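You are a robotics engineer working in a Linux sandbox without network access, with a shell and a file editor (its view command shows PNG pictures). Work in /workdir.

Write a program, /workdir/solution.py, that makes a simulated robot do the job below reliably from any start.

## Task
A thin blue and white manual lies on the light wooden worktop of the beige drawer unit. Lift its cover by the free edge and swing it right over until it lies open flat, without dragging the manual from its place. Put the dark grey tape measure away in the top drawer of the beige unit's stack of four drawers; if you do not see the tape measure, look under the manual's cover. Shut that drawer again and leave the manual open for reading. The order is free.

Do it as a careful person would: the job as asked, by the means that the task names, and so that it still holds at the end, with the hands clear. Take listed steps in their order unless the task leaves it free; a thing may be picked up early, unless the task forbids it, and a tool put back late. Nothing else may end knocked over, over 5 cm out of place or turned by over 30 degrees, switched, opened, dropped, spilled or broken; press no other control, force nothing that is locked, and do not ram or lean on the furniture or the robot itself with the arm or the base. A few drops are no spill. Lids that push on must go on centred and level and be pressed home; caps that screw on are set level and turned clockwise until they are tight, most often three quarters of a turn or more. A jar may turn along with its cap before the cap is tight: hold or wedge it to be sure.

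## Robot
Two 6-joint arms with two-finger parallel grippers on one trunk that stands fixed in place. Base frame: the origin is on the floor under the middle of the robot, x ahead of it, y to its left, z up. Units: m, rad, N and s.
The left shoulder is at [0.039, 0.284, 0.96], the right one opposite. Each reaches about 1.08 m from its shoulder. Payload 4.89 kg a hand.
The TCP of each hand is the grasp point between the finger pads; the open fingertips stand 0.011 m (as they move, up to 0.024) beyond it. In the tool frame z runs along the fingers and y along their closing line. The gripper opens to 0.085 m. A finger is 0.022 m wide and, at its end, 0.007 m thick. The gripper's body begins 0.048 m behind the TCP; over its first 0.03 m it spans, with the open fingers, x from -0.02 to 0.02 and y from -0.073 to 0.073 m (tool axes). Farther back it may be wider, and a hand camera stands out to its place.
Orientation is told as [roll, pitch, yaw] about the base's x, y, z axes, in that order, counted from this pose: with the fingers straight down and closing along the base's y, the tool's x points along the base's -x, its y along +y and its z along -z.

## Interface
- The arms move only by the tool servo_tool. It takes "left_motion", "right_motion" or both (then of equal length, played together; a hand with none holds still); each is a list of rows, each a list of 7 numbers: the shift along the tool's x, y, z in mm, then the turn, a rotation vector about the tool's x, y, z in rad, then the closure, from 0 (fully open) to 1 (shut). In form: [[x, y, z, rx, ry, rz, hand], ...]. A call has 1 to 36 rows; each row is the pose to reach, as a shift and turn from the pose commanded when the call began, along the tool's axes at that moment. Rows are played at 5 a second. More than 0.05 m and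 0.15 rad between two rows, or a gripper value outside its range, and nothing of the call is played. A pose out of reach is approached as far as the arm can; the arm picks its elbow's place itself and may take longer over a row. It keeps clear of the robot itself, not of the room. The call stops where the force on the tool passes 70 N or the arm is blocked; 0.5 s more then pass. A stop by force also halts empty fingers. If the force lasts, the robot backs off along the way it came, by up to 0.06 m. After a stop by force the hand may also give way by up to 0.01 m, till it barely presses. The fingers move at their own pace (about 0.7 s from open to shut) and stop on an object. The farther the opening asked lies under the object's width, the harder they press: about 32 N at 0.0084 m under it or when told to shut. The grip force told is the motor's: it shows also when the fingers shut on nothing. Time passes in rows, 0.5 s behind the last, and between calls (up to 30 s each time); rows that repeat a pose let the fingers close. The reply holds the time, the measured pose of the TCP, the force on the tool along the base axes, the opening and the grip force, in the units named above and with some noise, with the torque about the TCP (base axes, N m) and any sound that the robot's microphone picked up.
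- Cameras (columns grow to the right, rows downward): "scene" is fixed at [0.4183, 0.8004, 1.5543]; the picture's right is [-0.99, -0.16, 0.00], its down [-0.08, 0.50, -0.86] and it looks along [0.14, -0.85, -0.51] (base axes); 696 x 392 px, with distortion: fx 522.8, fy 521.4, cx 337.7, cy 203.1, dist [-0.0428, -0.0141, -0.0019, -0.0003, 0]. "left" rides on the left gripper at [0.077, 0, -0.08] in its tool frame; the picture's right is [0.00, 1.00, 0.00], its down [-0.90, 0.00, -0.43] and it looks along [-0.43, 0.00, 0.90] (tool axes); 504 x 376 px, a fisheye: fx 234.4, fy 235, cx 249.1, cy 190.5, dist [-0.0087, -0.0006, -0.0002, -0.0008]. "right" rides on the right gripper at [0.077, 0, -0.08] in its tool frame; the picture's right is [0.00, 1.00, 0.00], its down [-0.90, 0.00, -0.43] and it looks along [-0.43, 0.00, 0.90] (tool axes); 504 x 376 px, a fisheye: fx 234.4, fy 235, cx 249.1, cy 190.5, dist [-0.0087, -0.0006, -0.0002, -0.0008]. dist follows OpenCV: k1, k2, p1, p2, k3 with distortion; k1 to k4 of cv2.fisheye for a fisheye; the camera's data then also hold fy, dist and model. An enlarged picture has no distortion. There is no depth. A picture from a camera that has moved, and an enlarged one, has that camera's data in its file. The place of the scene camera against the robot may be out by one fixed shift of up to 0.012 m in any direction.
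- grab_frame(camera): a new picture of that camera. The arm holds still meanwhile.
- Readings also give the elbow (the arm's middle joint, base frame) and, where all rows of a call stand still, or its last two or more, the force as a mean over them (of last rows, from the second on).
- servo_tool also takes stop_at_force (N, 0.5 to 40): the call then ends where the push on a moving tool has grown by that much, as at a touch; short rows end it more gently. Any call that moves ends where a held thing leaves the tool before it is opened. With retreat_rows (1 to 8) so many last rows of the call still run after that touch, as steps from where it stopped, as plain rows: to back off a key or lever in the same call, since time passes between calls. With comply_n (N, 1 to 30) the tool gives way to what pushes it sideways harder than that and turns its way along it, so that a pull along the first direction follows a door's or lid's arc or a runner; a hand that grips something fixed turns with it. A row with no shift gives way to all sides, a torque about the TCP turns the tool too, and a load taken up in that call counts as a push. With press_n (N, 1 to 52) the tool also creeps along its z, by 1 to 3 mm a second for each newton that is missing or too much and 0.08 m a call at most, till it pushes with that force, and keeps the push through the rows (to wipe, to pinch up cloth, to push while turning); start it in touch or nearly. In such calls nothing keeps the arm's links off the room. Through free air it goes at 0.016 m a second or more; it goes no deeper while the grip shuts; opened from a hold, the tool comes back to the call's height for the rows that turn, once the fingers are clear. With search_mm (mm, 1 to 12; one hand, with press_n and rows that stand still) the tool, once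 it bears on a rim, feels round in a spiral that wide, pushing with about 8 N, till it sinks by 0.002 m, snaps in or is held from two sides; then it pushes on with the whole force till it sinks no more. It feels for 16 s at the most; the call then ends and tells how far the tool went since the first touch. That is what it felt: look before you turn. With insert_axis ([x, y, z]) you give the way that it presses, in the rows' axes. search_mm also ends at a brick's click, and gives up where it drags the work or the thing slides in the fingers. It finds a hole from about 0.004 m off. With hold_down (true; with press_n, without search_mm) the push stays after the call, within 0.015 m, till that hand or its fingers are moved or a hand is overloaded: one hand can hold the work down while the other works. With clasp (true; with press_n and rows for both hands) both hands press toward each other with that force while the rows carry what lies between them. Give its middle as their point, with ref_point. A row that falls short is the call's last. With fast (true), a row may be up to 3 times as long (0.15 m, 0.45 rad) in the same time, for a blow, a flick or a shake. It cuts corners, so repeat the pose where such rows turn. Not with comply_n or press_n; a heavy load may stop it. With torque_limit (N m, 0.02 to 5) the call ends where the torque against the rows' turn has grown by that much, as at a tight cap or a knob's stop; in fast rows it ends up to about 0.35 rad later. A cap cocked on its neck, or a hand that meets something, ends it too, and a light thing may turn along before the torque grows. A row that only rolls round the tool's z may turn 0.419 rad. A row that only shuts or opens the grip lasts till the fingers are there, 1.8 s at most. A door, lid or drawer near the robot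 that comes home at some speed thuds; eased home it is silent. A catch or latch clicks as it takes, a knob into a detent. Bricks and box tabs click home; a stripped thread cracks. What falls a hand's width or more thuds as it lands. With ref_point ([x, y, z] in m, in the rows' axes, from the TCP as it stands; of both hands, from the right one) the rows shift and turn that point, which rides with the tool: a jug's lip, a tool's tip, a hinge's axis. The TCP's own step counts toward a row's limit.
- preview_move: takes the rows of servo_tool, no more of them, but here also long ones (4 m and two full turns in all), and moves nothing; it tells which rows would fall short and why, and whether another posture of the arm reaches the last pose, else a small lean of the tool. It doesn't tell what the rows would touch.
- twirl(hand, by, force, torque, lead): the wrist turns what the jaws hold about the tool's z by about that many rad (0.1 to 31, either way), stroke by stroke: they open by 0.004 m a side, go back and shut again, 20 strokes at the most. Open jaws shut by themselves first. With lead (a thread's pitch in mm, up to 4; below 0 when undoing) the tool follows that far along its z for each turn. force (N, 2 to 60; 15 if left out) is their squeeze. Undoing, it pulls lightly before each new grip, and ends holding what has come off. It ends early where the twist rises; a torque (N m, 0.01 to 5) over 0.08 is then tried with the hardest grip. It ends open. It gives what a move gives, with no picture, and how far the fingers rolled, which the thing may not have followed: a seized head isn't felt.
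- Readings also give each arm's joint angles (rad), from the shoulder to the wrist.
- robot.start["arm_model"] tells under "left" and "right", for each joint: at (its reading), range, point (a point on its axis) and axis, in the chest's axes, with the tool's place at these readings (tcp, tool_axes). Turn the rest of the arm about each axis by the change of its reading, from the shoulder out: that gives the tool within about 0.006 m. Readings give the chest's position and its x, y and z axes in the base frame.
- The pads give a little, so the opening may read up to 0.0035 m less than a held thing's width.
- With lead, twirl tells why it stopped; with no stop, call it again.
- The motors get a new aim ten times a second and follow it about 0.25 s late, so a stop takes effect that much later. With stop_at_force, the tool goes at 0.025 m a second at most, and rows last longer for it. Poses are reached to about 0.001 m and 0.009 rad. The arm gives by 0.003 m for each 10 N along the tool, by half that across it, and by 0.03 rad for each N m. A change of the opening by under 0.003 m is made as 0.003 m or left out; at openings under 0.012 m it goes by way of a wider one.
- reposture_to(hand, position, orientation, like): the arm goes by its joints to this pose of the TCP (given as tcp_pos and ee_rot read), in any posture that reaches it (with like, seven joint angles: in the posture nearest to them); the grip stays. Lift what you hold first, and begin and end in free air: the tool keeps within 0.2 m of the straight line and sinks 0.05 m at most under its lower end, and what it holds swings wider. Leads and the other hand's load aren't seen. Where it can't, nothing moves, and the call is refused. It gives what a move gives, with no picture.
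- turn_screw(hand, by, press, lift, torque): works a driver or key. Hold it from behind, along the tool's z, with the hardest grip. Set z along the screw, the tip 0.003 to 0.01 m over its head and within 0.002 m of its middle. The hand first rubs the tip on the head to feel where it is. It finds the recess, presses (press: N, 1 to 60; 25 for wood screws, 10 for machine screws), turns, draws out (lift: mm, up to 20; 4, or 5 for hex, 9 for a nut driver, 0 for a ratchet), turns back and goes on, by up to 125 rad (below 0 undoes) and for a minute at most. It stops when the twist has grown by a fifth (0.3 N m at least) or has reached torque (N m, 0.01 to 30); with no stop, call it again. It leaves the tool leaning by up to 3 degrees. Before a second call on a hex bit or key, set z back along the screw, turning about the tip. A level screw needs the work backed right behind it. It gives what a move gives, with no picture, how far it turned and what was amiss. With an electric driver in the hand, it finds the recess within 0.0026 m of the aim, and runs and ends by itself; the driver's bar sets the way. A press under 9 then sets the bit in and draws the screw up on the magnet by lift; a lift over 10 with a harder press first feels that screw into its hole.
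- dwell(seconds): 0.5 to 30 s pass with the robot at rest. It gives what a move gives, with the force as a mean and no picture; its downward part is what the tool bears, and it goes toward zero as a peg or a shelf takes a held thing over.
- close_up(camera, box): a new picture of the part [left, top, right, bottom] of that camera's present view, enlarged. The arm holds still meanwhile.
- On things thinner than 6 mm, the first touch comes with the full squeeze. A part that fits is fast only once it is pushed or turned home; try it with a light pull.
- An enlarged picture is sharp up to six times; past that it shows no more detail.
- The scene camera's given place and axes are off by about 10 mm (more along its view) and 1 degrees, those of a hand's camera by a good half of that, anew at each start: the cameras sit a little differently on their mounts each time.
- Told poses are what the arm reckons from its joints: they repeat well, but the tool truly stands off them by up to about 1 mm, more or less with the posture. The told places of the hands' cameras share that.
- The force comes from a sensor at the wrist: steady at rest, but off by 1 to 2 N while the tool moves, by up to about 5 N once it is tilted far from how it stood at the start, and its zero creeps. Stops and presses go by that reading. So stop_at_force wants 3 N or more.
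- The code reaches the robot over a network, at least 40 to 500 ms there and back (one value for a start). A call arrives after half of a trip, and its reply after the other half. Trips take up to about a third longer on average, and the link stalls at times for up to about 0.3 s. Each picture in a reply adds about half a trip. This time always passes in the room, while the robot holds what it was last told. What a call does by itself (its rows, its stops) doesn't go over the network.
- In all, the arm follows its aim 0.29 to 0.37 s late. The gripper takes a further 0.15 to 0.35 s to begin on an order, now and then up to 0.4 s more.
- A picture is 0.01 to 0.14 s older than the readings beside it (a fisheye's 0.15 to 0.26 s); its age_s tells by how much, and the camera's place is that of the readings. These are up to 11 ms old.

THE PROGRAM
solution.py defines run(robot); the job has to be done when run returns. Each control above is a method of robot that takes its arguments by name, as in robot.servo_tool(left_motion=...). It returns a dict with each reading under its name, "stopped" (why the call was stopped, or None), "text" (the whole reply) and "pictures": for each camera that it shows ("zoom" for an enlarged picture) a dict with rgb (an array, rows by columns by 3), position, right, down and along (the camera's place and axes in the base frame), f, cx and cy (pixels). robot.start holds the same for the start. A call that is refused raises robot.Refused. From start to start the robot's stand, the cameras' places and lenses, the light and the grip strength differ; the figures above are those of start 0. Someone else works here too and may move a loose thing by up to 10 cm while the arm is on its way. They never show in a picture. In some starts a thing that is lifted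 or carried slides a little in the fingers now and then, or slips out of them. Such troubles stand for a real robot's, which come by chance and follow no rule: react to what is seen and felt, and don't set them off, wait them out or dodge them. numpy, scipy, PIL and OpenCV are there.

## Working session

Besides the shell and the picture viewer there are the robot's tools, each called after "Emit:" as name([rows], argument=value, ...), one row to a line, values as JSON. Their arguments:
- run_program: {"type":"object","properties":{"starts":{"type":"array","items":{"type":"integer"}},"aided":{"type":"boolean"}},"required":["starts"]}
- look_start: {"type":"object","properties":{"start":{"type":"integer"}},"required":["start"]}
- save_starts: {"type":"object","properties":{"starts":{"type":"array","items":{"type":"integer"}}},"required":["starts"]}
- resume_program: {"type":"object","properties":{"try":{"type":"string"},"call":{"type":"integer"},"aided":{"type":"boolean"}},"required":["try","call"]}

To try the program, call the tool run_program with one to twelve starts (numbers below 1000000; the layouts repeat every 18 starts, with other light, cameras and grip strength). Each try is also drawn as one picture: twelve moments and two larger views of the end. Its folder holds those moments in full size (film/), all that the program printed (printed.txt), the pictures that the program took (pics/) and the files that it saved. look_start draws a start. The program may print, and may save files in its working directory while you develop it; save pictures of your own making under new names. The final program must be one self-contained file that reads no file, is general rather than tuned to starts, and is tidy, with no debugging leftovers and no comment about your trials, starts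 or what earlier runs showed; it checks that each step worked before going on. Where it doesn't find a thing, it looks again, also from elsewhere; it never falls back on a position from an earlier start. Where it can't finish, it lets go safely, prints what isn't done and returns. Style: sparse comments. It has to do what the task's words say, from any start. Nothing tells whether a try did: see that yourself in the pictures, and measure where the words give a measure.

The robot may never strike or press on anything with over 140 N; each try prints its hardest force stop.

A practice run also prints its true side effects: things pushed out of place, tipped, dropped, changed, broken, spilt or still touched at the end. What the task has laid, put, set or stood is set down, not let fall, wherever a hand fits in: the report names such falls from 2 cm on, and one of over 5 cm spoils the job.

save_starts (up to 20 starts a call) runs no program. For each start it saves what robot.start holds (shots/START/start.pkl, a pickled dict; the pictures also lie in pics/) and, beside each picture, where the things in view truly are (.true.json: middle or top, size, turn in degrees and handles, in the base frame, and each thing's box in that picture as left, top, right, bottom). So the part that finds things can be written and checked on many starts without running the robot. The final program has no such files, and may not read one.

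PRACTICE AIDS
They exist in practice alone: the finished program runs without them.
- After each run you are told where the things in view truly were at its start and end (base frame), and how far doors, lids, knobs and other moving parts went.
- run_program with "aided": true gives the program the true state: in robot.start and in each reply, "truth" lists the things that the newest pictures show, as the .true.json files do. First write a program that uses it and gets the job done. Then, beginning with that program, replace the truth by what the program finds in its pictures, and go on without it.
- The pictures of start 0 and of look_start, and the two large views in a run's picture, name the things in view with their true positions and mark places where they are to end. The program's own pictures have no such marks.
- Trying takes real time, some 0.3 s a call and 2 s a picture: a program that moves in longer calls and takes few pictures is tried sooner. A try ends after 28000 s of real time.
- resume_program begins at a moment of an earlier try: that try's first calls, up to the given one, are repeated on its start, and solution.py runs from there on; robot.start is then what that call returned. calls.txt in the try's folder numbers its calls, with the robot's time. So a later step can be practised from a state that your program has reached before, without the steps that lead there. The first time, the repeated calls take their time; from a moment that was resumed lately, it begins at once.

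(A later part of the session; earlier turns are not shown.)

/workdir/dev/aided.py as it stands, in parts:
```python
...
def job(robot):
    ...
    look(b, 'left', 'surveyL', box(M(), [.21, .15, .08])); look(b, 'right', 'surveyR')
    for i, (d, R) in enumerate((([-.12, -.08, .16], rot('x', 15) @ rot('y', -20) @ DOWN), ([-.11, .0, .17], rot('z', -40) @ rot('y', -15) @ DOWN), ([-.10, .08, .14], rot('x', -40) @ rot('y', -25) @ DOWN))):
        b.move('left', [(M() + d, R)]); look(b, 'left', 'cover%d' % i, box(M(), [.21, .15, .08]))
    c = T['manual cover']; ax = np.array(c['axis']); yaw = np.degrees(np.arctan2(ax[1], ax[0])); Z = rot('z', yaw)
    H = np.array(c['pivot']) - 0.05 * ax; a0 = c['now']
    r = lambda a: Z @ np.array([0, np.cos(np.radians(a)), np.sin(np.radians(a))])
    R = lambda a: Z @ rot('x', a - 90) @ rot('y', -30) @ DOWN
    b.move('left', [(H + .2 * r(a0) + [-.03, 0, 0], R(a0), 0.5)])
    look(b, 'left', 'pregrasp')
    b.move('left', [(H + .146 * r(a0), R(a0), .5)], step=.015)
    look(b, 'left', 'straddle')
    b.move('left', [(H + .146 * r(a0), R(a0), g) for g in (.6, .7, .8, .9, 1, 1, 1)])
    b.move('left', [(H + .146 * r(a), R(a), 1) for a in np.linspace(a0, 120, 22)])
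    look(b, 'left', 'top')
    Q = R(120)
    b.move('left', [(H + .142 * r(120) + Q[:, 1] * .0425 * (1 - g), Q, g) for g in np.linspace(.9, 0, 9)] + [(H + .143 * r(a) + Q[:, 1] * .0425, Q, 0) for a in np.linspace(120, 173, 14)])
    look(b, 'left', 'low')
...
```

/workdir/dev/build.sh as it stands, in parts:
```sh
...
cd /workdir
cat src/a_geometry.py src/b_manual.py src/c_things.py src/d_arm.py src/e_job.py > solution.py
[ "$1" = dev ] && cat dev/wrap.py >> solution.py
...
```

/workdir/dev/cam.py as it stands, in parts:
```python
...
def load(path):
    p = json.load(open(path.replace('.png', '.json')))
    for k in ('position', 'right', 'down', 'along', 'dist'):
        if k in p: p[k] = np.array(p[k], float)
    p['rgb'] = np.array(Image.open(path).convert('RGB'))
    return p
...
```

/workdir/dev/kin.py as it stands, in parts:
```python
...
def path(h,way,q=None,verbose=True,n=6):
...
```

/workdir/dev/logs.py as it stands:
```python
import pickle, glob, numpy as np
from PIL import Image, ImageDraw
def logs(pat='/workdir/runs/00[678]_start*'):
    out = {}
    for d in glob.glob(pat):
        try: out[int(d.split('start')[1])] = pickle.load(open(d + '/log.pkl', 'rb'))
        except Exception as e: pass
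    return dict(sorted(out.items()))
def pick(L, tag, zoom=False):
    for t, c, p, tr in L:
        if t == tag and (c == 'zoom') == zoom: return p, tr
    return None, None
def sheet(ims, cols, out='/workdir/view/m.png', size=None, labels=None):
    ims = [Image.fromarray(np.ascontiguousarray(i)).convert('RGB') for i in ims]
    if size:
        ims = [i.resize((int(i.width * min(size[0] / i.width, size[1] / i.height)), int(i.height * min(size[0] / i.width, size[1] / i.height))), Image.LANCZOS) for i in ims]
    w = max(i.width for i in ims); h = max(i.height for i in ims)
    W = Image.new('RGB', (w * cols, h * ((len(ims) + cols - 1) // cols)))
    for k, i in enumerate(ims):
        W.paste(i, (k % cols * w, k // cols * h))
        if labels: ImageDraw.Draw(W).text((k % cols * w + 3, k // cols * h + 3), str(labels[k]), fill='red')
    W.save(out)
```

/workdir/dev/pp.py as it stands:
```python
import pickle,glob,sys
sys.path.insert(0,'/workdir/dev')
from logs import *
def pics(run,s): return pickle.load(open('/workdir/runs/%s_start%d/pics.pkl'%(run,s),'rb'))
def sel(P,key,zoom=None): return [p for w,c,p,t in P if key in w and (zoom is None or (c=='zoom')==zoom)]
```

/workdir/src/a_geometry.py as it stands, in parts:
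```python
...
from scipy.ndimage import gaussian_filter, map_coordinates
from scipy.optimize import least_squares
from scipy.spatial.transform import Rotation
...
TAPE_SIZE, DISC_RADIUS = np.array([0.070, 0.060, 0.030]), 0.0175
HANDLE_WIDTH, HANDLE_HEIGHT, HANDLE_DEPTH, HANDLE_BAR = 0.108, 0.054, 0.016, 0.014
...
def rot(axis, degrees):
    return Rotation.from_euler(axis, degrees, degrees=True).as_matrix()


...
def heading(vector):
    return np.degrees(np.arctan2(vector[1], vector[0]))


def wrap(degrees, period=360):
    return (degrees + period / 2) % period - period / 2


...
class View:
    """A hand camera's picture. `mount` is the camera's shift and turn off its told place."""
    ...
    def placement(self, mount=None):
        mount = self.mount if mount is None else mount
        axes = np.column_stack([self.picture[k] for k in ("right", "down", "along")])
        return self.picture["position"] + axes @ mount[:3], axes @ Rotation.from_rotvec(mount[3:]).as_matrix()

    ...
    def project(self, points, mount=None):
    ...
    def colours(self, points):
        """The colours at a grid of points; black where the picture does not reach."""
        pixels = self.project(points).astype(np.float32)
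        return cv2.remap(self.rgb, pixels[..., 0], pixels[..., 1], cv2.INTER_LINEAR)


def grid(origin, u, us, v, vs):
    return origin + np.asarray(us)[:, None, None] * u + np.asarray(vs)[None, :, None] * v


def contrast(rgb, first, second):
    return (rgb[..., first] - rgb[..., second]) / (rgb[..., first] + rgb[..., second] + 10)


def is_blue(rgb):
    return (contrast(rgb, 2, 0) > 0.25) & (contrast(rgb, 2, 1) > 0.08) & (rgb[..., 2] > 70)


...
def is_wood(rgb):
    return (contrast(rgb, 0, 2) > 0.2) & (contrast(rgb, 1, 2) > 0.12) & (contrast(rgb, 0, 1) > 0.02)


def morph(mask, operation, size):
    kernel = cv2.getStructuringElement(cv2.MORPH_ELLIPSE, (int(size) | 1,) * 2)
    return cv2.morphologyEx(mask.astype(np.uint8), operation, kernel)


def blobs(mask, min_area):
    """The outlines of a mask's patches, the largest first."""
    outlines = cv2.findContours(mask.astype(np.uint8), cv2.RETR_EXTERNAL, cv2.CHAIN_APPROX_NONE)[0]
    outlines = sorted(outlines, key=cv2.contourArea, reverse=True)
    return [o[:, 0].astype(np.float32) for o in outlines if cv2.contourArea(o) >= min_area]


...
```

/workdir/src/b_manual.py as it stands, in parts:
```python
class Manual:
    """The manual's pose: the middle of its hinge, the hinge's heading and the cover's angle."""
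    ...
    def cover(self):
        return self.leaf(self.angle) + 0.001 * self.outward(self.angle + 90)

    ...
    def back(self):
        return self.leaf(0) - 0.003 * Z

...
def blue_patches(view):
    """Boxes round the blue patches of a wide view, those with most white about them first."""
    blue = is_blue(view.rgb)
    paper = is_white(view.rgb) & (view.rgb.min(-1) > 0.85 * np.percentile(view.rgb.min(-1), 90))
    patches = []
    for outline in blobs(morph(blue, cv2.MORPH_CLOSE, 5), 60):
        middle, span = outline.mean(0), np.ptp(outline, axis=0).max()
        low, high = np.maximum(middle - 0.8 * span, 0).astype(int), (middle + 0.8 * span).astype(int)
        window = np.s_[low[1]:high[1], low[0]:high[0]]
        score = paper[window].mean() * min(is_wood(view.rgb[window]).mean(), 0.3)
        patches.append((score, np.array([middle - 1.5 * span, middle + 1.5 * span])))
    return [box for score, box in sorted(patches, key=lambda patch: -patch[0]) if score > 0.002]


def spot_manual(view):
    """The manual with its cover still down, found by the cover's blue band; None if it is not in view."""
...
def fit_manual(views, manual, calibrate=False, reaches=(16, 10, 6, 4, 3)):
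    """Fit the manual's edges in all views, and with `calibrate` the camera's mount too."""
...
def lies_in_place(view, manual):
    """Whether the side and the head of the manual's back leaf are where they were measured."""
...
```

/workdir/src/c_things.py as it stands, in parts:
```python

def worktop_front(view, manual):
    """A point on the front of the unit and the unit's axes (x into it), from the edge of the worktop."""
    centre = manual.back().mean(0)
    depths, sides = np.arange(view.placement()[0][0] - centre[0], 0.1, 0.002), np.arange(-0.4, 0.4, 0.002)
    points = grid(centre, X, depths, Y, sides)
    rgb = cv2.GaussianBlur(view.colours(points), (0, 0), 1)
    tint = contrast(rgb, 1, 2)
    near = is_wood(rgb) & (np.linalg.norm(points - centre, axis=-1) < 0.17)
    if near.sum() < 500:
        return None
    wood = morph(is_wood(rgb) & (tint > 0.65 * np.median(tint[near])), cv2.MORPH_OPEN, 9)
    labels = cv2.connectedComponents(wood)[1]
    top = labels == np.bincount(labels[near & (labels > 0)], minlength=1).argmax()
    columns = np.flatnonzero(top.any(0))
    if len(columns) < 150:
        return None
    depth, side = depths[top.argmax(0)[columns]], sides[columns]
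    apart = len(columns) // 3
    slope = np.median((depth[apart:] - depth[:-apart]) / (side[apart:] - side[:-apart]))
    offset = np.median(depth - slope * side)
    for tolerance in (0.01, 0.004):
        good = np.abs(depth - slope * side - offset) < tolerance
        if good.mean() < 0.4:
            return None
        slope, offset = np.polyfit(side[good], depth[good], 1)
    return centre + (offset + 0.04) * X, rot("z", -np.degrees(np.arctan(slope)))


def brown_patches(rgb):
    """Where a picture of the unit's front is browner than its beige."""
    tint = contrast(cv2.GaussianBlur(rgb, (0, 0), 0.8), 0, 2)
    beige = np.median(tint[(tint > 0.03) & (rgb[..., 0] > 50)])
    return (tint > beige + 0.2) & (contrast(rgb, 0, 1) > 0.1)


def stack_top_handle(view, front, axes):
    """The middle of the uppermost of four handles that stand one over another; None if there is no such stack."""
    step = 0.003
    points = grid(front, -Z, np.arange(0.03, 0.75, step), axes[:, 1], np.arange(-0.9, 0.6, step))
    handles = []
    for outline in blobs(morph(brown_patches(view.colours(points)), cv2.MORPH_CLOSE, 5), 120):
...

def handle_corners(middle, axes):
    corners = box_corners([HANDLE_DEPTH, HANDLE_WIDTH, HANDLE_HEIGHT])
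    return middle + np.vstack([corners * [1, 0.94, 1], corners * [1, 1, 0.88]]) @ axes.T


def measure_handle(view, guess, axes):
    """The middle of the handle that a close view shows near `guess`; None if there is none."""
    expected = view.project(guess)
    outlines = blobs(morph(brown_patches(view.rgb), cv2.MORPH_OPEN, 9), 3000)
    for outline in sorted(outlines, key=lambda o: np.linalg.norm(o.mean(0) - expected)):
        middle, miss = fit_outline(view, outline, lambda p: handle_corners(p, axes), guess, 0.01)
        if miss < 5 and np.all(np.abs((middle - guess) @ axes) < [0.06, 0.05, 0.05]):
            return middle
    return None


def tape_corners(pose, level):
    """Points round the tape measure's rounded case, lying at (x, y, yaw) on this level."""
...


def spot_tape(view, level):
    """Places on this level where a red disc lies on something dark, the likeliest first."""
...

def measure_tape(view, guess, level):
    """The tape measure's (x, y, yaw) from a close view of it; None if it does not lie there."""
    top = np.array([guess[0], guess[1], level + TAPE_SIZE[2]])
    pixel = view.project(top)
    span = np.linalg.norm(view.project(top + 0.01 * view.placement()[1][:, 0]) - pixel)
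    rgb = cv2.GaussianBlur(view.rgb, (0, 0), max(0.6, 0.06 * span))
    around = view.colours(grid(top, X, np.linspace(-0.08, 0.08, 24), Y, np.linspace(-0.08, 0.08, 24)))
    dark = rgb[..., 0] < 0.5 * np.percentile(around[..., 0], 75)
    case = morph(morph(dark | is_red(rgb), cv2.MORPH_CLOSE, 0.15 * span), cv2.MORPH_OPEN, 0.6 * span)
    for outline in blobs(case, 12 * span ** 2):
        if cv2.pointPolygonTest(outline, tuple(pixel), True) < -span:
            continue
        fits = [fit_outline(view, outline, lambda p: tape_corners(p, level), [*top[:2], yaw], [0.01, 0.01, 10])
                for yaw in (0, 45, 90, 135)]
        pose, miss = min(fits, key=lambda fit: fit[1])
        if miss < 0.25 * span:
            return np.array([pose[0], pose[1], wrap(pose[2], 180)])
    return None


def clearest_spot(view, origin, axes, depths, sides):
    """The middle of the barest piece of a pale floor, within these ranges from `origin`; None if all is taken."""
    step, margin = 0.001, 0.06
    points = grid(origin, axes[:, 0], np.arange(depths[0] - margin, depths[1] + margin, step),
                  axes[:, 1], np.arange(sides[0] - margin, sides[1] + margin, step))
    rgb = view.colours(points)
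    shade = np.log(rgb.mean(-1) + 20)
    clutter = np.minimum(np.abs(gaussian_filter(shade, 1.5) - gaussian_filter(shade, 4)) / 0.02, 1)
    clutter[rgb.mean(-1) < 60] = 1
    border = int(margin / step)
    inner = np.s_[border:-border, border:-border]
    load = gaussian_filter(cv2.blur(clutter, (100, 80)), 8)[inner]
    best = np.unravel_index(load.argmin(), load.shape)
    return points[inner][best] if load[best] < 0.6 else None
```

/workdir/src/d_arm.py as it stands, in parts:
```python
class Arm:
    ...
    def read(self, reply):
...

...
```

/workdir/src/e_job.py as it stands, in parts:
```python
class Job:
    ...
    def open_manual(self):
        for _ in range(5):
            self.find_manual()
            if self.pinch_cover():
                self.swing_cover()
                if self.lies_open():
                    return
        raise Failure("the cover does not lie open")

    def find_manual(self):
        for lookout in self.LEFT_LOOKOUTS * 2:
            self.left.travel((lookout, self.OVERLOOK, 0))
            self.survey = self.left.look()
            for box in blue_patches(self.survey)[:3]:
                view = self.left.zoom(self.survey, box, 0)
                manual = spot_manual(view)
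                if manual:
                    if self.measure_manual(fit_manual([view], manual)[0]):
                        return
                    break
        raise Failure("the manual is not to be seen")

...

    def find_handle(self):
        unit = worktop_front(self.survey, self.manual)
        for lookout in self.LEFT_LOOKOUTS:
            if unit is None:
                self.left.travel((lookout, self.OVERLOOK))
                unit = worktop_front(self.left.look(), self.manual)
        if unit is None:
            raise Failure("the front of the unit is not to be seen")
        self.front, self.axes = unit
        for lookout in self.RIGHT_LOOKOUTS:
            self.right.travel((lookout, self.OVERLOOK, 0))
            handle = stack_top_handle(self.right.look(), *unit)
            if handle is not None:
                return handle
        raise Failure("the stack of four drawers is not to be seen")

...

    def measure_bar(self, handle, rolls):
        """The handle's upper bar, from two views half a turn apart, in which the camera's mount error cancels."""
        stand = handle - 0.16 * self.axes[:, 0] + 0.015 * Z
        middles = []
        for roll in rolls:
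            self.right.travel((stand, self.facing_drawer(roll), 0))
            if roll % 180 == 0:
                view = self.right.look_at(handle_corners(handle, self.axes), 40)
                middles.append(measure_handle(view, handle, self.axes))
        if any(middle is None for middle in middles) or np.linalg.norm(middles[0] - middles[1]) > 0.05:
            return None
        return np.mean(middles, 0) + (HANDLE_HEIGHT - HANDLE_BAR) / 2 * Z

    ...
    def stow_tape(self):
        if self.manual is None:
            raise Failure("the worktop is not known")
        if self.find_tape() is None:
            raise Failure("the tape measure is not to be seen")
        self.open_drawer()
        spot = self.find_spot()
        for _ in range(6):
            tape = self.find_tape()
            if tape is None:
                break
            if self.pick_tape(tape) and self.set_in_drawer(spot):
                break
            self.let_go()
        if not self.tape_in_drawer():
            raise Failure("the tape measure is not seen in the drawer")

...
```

View /workdir/view/m.png

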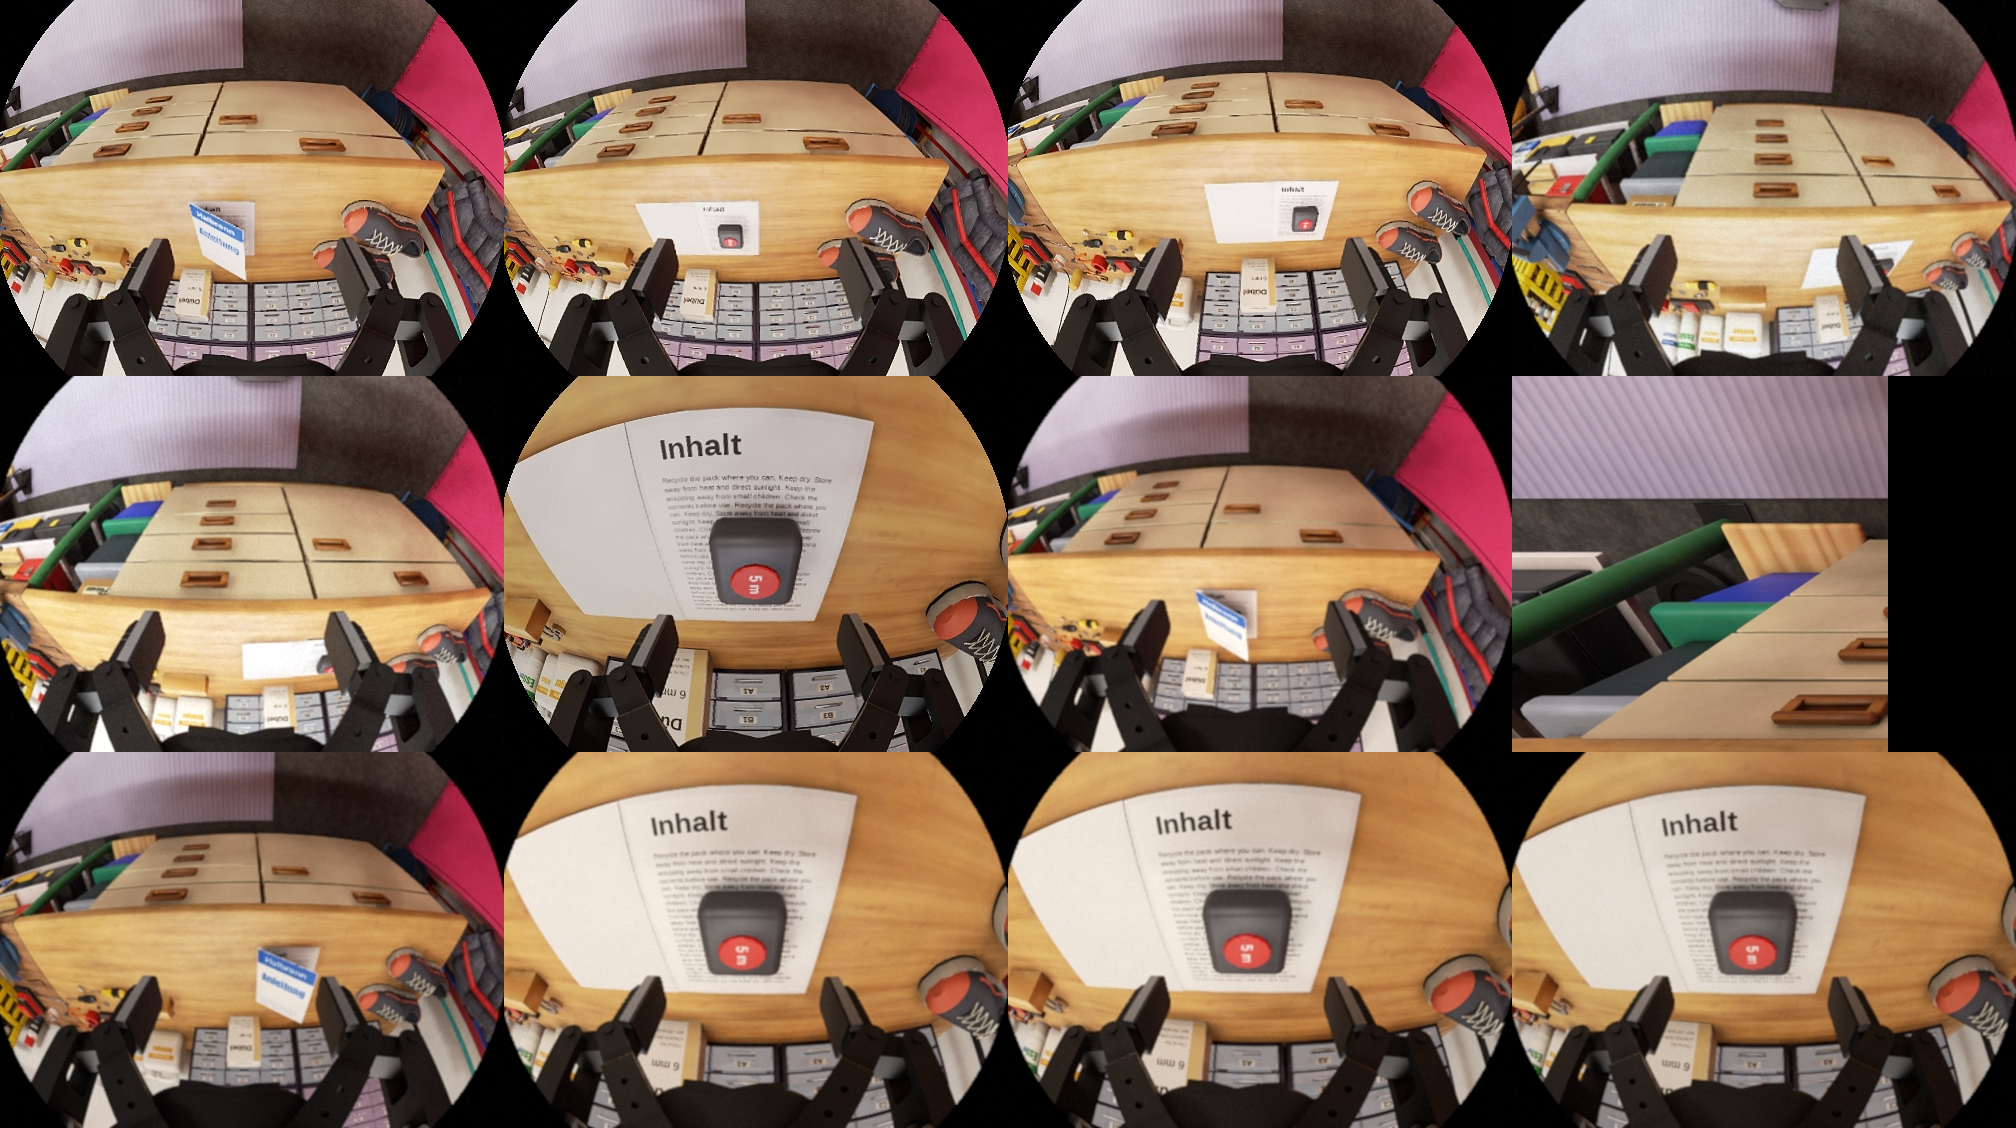

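```bash
cd /workdir; python3 - <<'E'
s=open('src/c_things.py').read()
def swap(s,a,b,new):
    i=s.index(a); j=s.index(b) if b else len(s); return s[:i]+new+s[j:]
s=swap(s,'def worktop_front','def handle_corners','''def worktop_front(view, manual):
    """A point on the front of the unit and the unit's axes (x into it), from the long edges before the manual."""
    centre = manual.back().mean(0)
    depths = np.arange(-0.12, view.placement()[0][0] - centre[0] + 0.05, -0.002)
    if len(depths) < 20:
        return None

    def steps(yaw):
        axes = rot("z", yaw)
        rgb = view.colours(grid(centre, axes[:, 0], depths, axes[:, 1], np.arange(-0.4, 0.3, 0.005)))
        shade = np.log(cv2.GaussianBlur(rgb, (0, 0), 1) + 20)
        return np.linalg.norm(np.median(shade[4:] - shade[:-4], axis=1), axis=1)

    yaw = max(np.arange(-30, 30.1, 1), key=lambda yaw: (steps(yaw) ** 2).sum())
    yaw = max(yaw + np.arange(-1, 1.01, 0.1), key=lambda yaw: (steps(yaw) ** 2).sum())
    edges = np.flatnonzero(steps(yaw) > 0.3)
    if not len(edges):
        return None
    axes = rot("z", yaw)
    return centre + (depths[edges[0] + 2] + 0.015) * axes[:, 0], axes


def stack_top_handle(view, front, axes):
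    """The middle of the top handle in a stack of handles; None if no stack is seen."""
    step = 0.003
    points = grid(front, -Z, np.arange(0.0, 0.75, step), axes[:, 1], np.arange(-0.9, 0.6, step))
    rgb = cv2.GaussianBlur(view.colours(points), (0, 0), 0.8)
    beige = cv2.medianBlur(np.clip(rgb, 0, 255).astype(np.uint8), 61).astype(np.float32)
    brown = (rgb[..., 2] < 0.68 * beige[..., 2]) & (contrast(rgb, 0, 2) > contrast(beige, 0, 2) + 0.08)
    handles = []
    for outline in blobs(morph(morph(brown, cv2.MORPH_CLOSE, 3), cv2.MORPH_OPEN, 7), 120):
        width, height = np.ptp(outline, axis=0) * step
        if 0.7 < width / HANDLE_WIDTH < 1.5 and 0.4 < height / HANDLE_HEIGHT < 2.2:
            column, row = ((outline.min(0) + outline.max(0)) / 2).astype(int)
            handles.append(points[row, column])
    for handle in sorted(handles, key=lambda point: -point[2]):
        stack = [other for other in handles if abs((other - handle) @ axes[:, 1]) < 0.035]
        if len(stack) >= 3 and front[2] - handle[2] < 0.18:
            return handle
    return None


''')
s=s.replace("    outlines = blobs(morph(brown_patches(view.rgb), cv2.MORPH_OPEN, 9), 3000)\n",'''    rgb = cv2.GaussianBlur(view.rgb, (0, 0), 1)
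    tint = contrast(rgb, 0, 2)
    brown = (tint > np.median(tint) + 0.18) & (contrast(rgb, 0, 1) > 0.1)
    outlines = blobs(morph(morph(brown, cv2.MORPH_CLOSE, 5), cv2.MORPH_OPEN, 11), 3000)
''')
s=swap(s,'def measure_tape','def clearest_spot','''def measure_tape(view, guess, level):
    """The tape measure's (x, y, yaw), fitted to its dark outline near `guess`; None if it does not lie there."""
    top = np.array([guess[0], guess[1], level + TAPE_SIZE[2]])
    millimetre = np.linalg.norm(view.project(top + 0.001 * view.placement()[1][:, 0]) - view.project(top))
    red = gaussian_filter(view.rgb[..., 0], max(0.6, 0.9 * millimetre))
    along = np.linspace(0.1, 0.9, 6)[:, None, None]

    def sharpness(pose, reach):
        hull = cv2.convexHull(view.project(tape_corners(pose, level)).astype(np.float32))[:, 0]
        sides = np.roll(hull, -1, 0) - hull
        lengths = np.linalg.norm(sides, axis=1) + 1e-9
        outward = sides[:, ::-1] * [1, -1] / lengths[:, None] * reach * max(millimetre, 0.7)
        outer, inner = (map_coordinates(red, (hull + along * sides + sign * outward).T[::-1], order=1) for sign in (1, -1))
        return np.average(np.tanh(3 * (outer - inner) / (outer + inner + 1)).mean(1), weights=lengths)

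    def refine(pose, reach):
        simplex = pose + np.vstack([[0, 0, 0], np.diag([0.001, 0.001, 3]) * reach])
        return minimize(lambda p: -sharpness(p, reach), pose, method="Nelder-Mead",
                        options={"initial_simplex": simplex, "maxfev": 70}).x

    yaw = max(range(0, 180, 10), key=lambda yaw: sharpness([*top[:2], yaw], 5))
    poses = [refine(refine(np.array([*top[:2], start]), 4), 2) for start in (yaw, yaw + 90)]
    pose = max(poses, key=lambda pose: sharpness(pose, 2))
    if sharpness(pose, 3) < 0.45 or np.linalg.norm(pose[:2] - top[:2]) > 0.015:
        return None
    return np.array([pose[0], pose[1], wrap(pose[2], 180)])


''')
open('src/c_things.py','w').write(s)
s=open('src/a_geometry.py').read()
s=s.replace("import least_squares","import least_squares, minimize")
s=s.replace('''def is_blue(rgb):
    return (contrast(rgb, 2, 0) > 0.25) & (contrast(rgb, 2, 1) > 0.08) & (rgb[..., 2] > 70)''','''def is_blue(rgb, strength=0.25):
    return (contrast(rgb, 2, 0) > strength) & (contrast(rgb, 2, 1) > strength / 4) & (rgb[..., 2] > 70)''')
s=s.replace("(contrast(rgb, 0, 2) > 0.2) & (contrast(rgb, 1, 2) > 0.12) & (contrast(rgb, 0, 1) > 0.02)","(contrast(rgb, 0, 2) > 0.12) & (contrast(rgb, 1, 2) > 0.08) & (contrast(rgb, 0, 1) > -0.02)")
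open('src/a_geometry.py','w').write(s)
s=open('src/b_manual.py').read()
s=s.replace("    blue = is_blue(view.rgb)\n","    blue = is_blue(view.rgb, 0.15)\n").replace("cv2.MORPH_CLOSE, 5), 60)","cv2.MORPH_CLOSE, 5), 25)")
s=s.replace("middle, span = outline.mean(0), np.ptp(outline, axis=0).max()","middle, span = outline.mean(0), max(np.ptp(outline, axis=0).max(), 36)")
open('src/b_manual.py','w').write(s)
E
cat > dev/data.py <<'E'
import sys,glob,re,pickle; sys.path.insert(0,'/workdir/dev')
from pp import *
exec(''.join(open('/workdir/src/%s.py'%n).read() for n in ('a_geometry','b_manual','c_things')))
np.set_printoptions(precision=1,suppress=True,linewidth=200)
m0=np.zeros(6)
def off(s): return np.array([[0,0,0],[.05,.05,0],[.05,0,0]][s%3])
def cases(runs=None):
    if runs is None:
        L=logs(); MT=pickle.load(open('/tmp/mt.pkl','rb'))
        for s in range(3,13):
            g=lambda t,z=False:[pick(L[s],t,z)[0]]
            yield s,dict(mount=MT[s][1],survey=g('surveyL'),szoom=g('surveyL',1),cover=g('cover0',1)+g('cover1',1)+g('cover2',1),right=g('surveyR'),handle=g('handle0',1)+g('handle1',1),twide=g('open'),tzoom=g('tape0',1) if s!=11 else [],hover=g('tape1'),pre=g('pregrasp'),drawer=g('drawer',1) if s not in(5,11) else [])
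        del L
    for d in sorted(glob.glob('/workdir/runs/%s_start*/pics.pkl'%(runs or '0*'))):
        s=int(d.split('start')[1].split('/')[0]); P=pickle.load(open(d,'rb')); txt=open(d.replace('pics.pkl','out.txt')).read()
        m=re.findall(r'= fit_manual \[.*?\] \[(.*?)\]',txt)
        if not m: continue
        mt=np.array(m[-1].split(),float)
        f=lambda k,z:[p for w,c,p,t in P if w.split('<')[0 if 'look_at' not in w else 2] in('look','zoom',k) and w.split('<')[1 if 'look_at' not in w else 2]==k and (c=='zoom')==z]
        yield s,dict(mount=mt,survey=f('find_manual',False)[:1],szoom=f('find_manual',True)[-1:],cover=f('measure_manual',True)[-3:],right=[p for w,c,p,t in P if c=='right' and 'find_handle' in w][:1],handle=f('measure_bar',True)[:2],twide=f('find_tape',False)[:1],tzoom=f('find_tape',True)[:1],hover=f('pick_tape',False)[:1],pre=f('pinch_cover',False)[:1],drawer=[p for w,c,p,t in P if c=='zoom' and 'find_spot' in w][:1])
def degrade(p,rng):
    if rng is None: return p
    q=dict(p); x=(p['rgb']/255.)**2.2*rng.uniform(.55,1.5)*rng.uniform(.88,1.12,3)
    x=cv2.GaussianBlur(np.clip(x,0,1)**(1/2.2),(0,0),rng.uniform(.3,1.1))*255+rng.normal(0,rng.uniform(0,4),x.shape)
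    q['rgb']=np.clip(x,0,255).astype(np.uint8); return q
E
cat > dev/stress.py <<'E'
import sys; sys.path.insert(0,'/workdir/dev')
from data import *
import collections,time
N=int(sys.argv[1]); which=sys.argv[2].split(','); R=collections.defaultdict(list); bad=collections.defaultdict(list)
for s,c in cases(sys.argv[3] if len(sys.argv)>3 else None):
    o=off(s); M=Manual([*(np.array([.88,.076,.884])+o),0,32.7]); h=np.array([.691,-.16,.767])+o; t=np.array([.88,.155,.884])+o
    for k in range(N):
        rng=np.random.default_rng(s*100+k) if k else None
        V=lambda key,m=c['mount']:[View(degrade(p,rng),m) for p in c[key]]
        def rec(n,x):
            if x is None: bad[n].append((s,k))
            else: R[n].append(np.atleast_1d(x))
        if 'blue' in which:
            v=V('survey',m0)[0]; cc=v.project(M.cover().mean(0)); hit=[i for i,b in enumerate(blue_patches(v)) if ((b[0]<cc)&(cc<b[1])).all()]
            rec('blue',hit[0] if hit and hit[0]<3 else None)
        if 'manual' in which:
            m=spot_manual(V('szoom',m0)[0]); rec('spot',m and (m.pose-M.pose)*[1e3,1e3,1e3,1,1])
            if m:
                m=fit_manual(V('szoom',m0),m)[0]; m,mt,ag=fit_manual(V('cover',m0),m,True,(30,20,12,8,5,4,3)); rec('fit',np.r_[(m.pose-M.pose)*[1e3,1e3,1e3,1,1],ag*100] if ag>.7 else None)
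                rec('inplace',1 if lies_in_place(V('pre',mt)[0],m) else None)
        if 'front' in which:
            f=worktop_front(V('survey')[0],M); rec('front',f and [(f[0][0]-h[0])*1e3,heading(f[1][:,0])*10])
            if f and c['right']:
                H=stack_top_handle(V('right',m0)[0],*f); rec('stack',None if H is None else (H-h)*1e3)
                if H is not None and c['handle']:
                    hs=[measure_handle(v,H,f[1]) for v in V('handle',m0)]; rec('handle',None if any(x is None for x in hs) else (np.mean(hs,0)-h)*1e3)
        if 'tape' in which:
            for key in ('twide','tzoom','hover'):
                for v in V(key):
                    T=spot_tape(v,.884); rec('spot'+key,np.r_[(T[0]-t)[:2]*1e3,len(T)] if T else None)
                    if T:
                        q=measure_tape(v,T[0],.884); rec(key,None if q is None else (q-[*t[:2],0])*[1e3,1e3,1])
        if 'spot' in which:
            for v in V('drawer'):
                f=h*[1,1,0]+[-.278,0,.713]; p=clearest_spot(v,f,np.eye(3),(.168,.195),(-.12,.12)); rec('clear',None if p is None else (p-f)[:2]*1e3)
for n in {**R,**bad}:
    a=np.array(R[n]); print(n,len(a),'min',a.min(0),'med',np.median(a,0),'max',a.max(0),'FAIL',len(bad[n]),bad[n][:12])
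E
time python3 dev/stress.py 6 blue,front,tape,spot
```

```text
blue 126 min [0] med [0.] max [0] FAIL 0 []
front 126 min [-24.  -4.] med [ 0. -0.] max [4. 3.] FAIL 0 []
stack 126 min [-24. -11.  -6.] med [ 0.  -4.7  6. ] max [ 5.1  6.7 27. ] FAIL 0 []
handle 126 min [-2.9 -2.5 -0.2] med [15.2  0.8  0.4] max [25.3  2.6  1. ] FAIL 0 []
spottwide 126 min [-4.7 -4.3  1. ] med [0.9 0.4 1. ] max [3.9 8.1 1. ] FAIL 0 []
twide 126 min [-3.4 -4.7 -1. ] med [-0.3 -0.2  0.1] max [3.2 7.4 1.2] FAIL 0 []
spottzoom 120 min [-1.5 -3.6  1. ] med [2.2 0.3 1. ] max [5. 8. 1.] FAIL 0 []
tzoom 120 min [-3.  -4.1 -0.8] med [ 0.6  0.3 -0.1] max [3.2 8.2 0.4] FAIL 0 []
spothover 120 min [-1.3 -4.9  1. ] med [ 2.9 -0.3  1. ] max [6.5 7.1 1. ] FAIL 0 []
hover 120 min [-2.5 -4.8 -0.8] med [ 0.8 -0.2 -0.3] max [4.3 7.3 0.4] FAIL 0 []
clear 108 min [ 168. -120.] med [ 168.  -110.5] max [168. -98.] FAIL 0 []
real	1m39.835s
user	1m35.248s
sys	0m2.963s
```

```bash
cd /workdir; grep -h "held thing" runs/011_start{25,29,31}/out.txt | cut -c1-170; grep -v "^   =" runs/011_start29/out.txt | grep -n "pick_tape\|set_in" | cut -c1-140
cat > solution.py <<'E'
import numpy as np
def run(robot):
    for i in range(14):
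        r = robot.servo_tool(left_motion=[[0,-8,0,0,0,0,1],[0,-16,0,0,0,0,1]] if i < 14 else [])
        g = robot.grab_frame(camera='left')
        t = [t for t in g['truth'] if t['name']=='tape measure']
        print(r['t'], r['left_gripper_width'], r['left_gripper_force'], (np.subtract(t[0]['centre'], r['left_tcp_pos'])*1000).round(), t[0]['yaw'], t[0]['tilt'], r['stopped']) if t else print('unseen')
        if r['stopped']: break
E
```

```text
servo left move<pick_tape<stow_tape t 109.9 [0.9324, 0.2063, 0.9499] rot [-0.002, -0.347, 0.004] F [1.7, -0.4, -0.4] w 0.0492 stopped in row 5 (left hand): the held thing
servo left move<set_in_drawer<stow_tape t 128.6 [0.8777, 0.071, 0.9499] rot [0.002, -0.351, -0.012] F [1.7, 0.0, 0.5] w 0.0108 stopped in row 7 (left hand): the held thin
servo left move<set_in_drawer<stow_tape t 115.8 [0.6309, -0.2588, 0.8898] rot [0.004, -0.347, 0.002] F [0.1, 0.1, 0.2] w 0.0456 stopped in row 25 (left hand): the held th
servo left move<set_in_drawer<stow_tape t 118.7 [0.6317, -0.2182, 0.8055] rot [0.002, -0.349, 0.005] F [-0.6, -0.5, 0.0] w 0.0399 stopped in row 29 (left hand): the held 
65:servo left move<travel<pick_tape<stow_tape t 101.7 [0.9086, 0.1524, 0.9706] rot [-0.002, -0.351, 0.017] F [-0.6, 0.0, 1.1] w 0.085  
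66:grab_ left look<pick_tape<stow_tape 22
67:servo left move<pick_tape<stow_tape t 106.3 [0.9308, 0.1539, 0.9096] rot [-0.002, -0.352, 0.017] F [-0.5, 0.2, 0.7] w 0.085  
68:servo left move<grip<pick_tape<stow_tape t 108.4 [0.9306, 0.1539, 0.9088] rot [-0.004, -0.352, 0.017] F [-0.7, -0.1, 0.3] w 0.0601  
69:servo left move<pick_tape<stow_tape t 110.2 [0.9311, 0.1539, 0.9491] rot [-0.004, -0.352, 0.017] F [-0.2, 0.4, -2.2] w 0.0601  
70:servo left move<set_in_drawer<stow_tape t 115.8 [0.6309, -0.2588, 0.8898] rot [0.004, -0.347, 0.002] F [0.1, 0.1, 0.2] w 0.0456 stopped i
```

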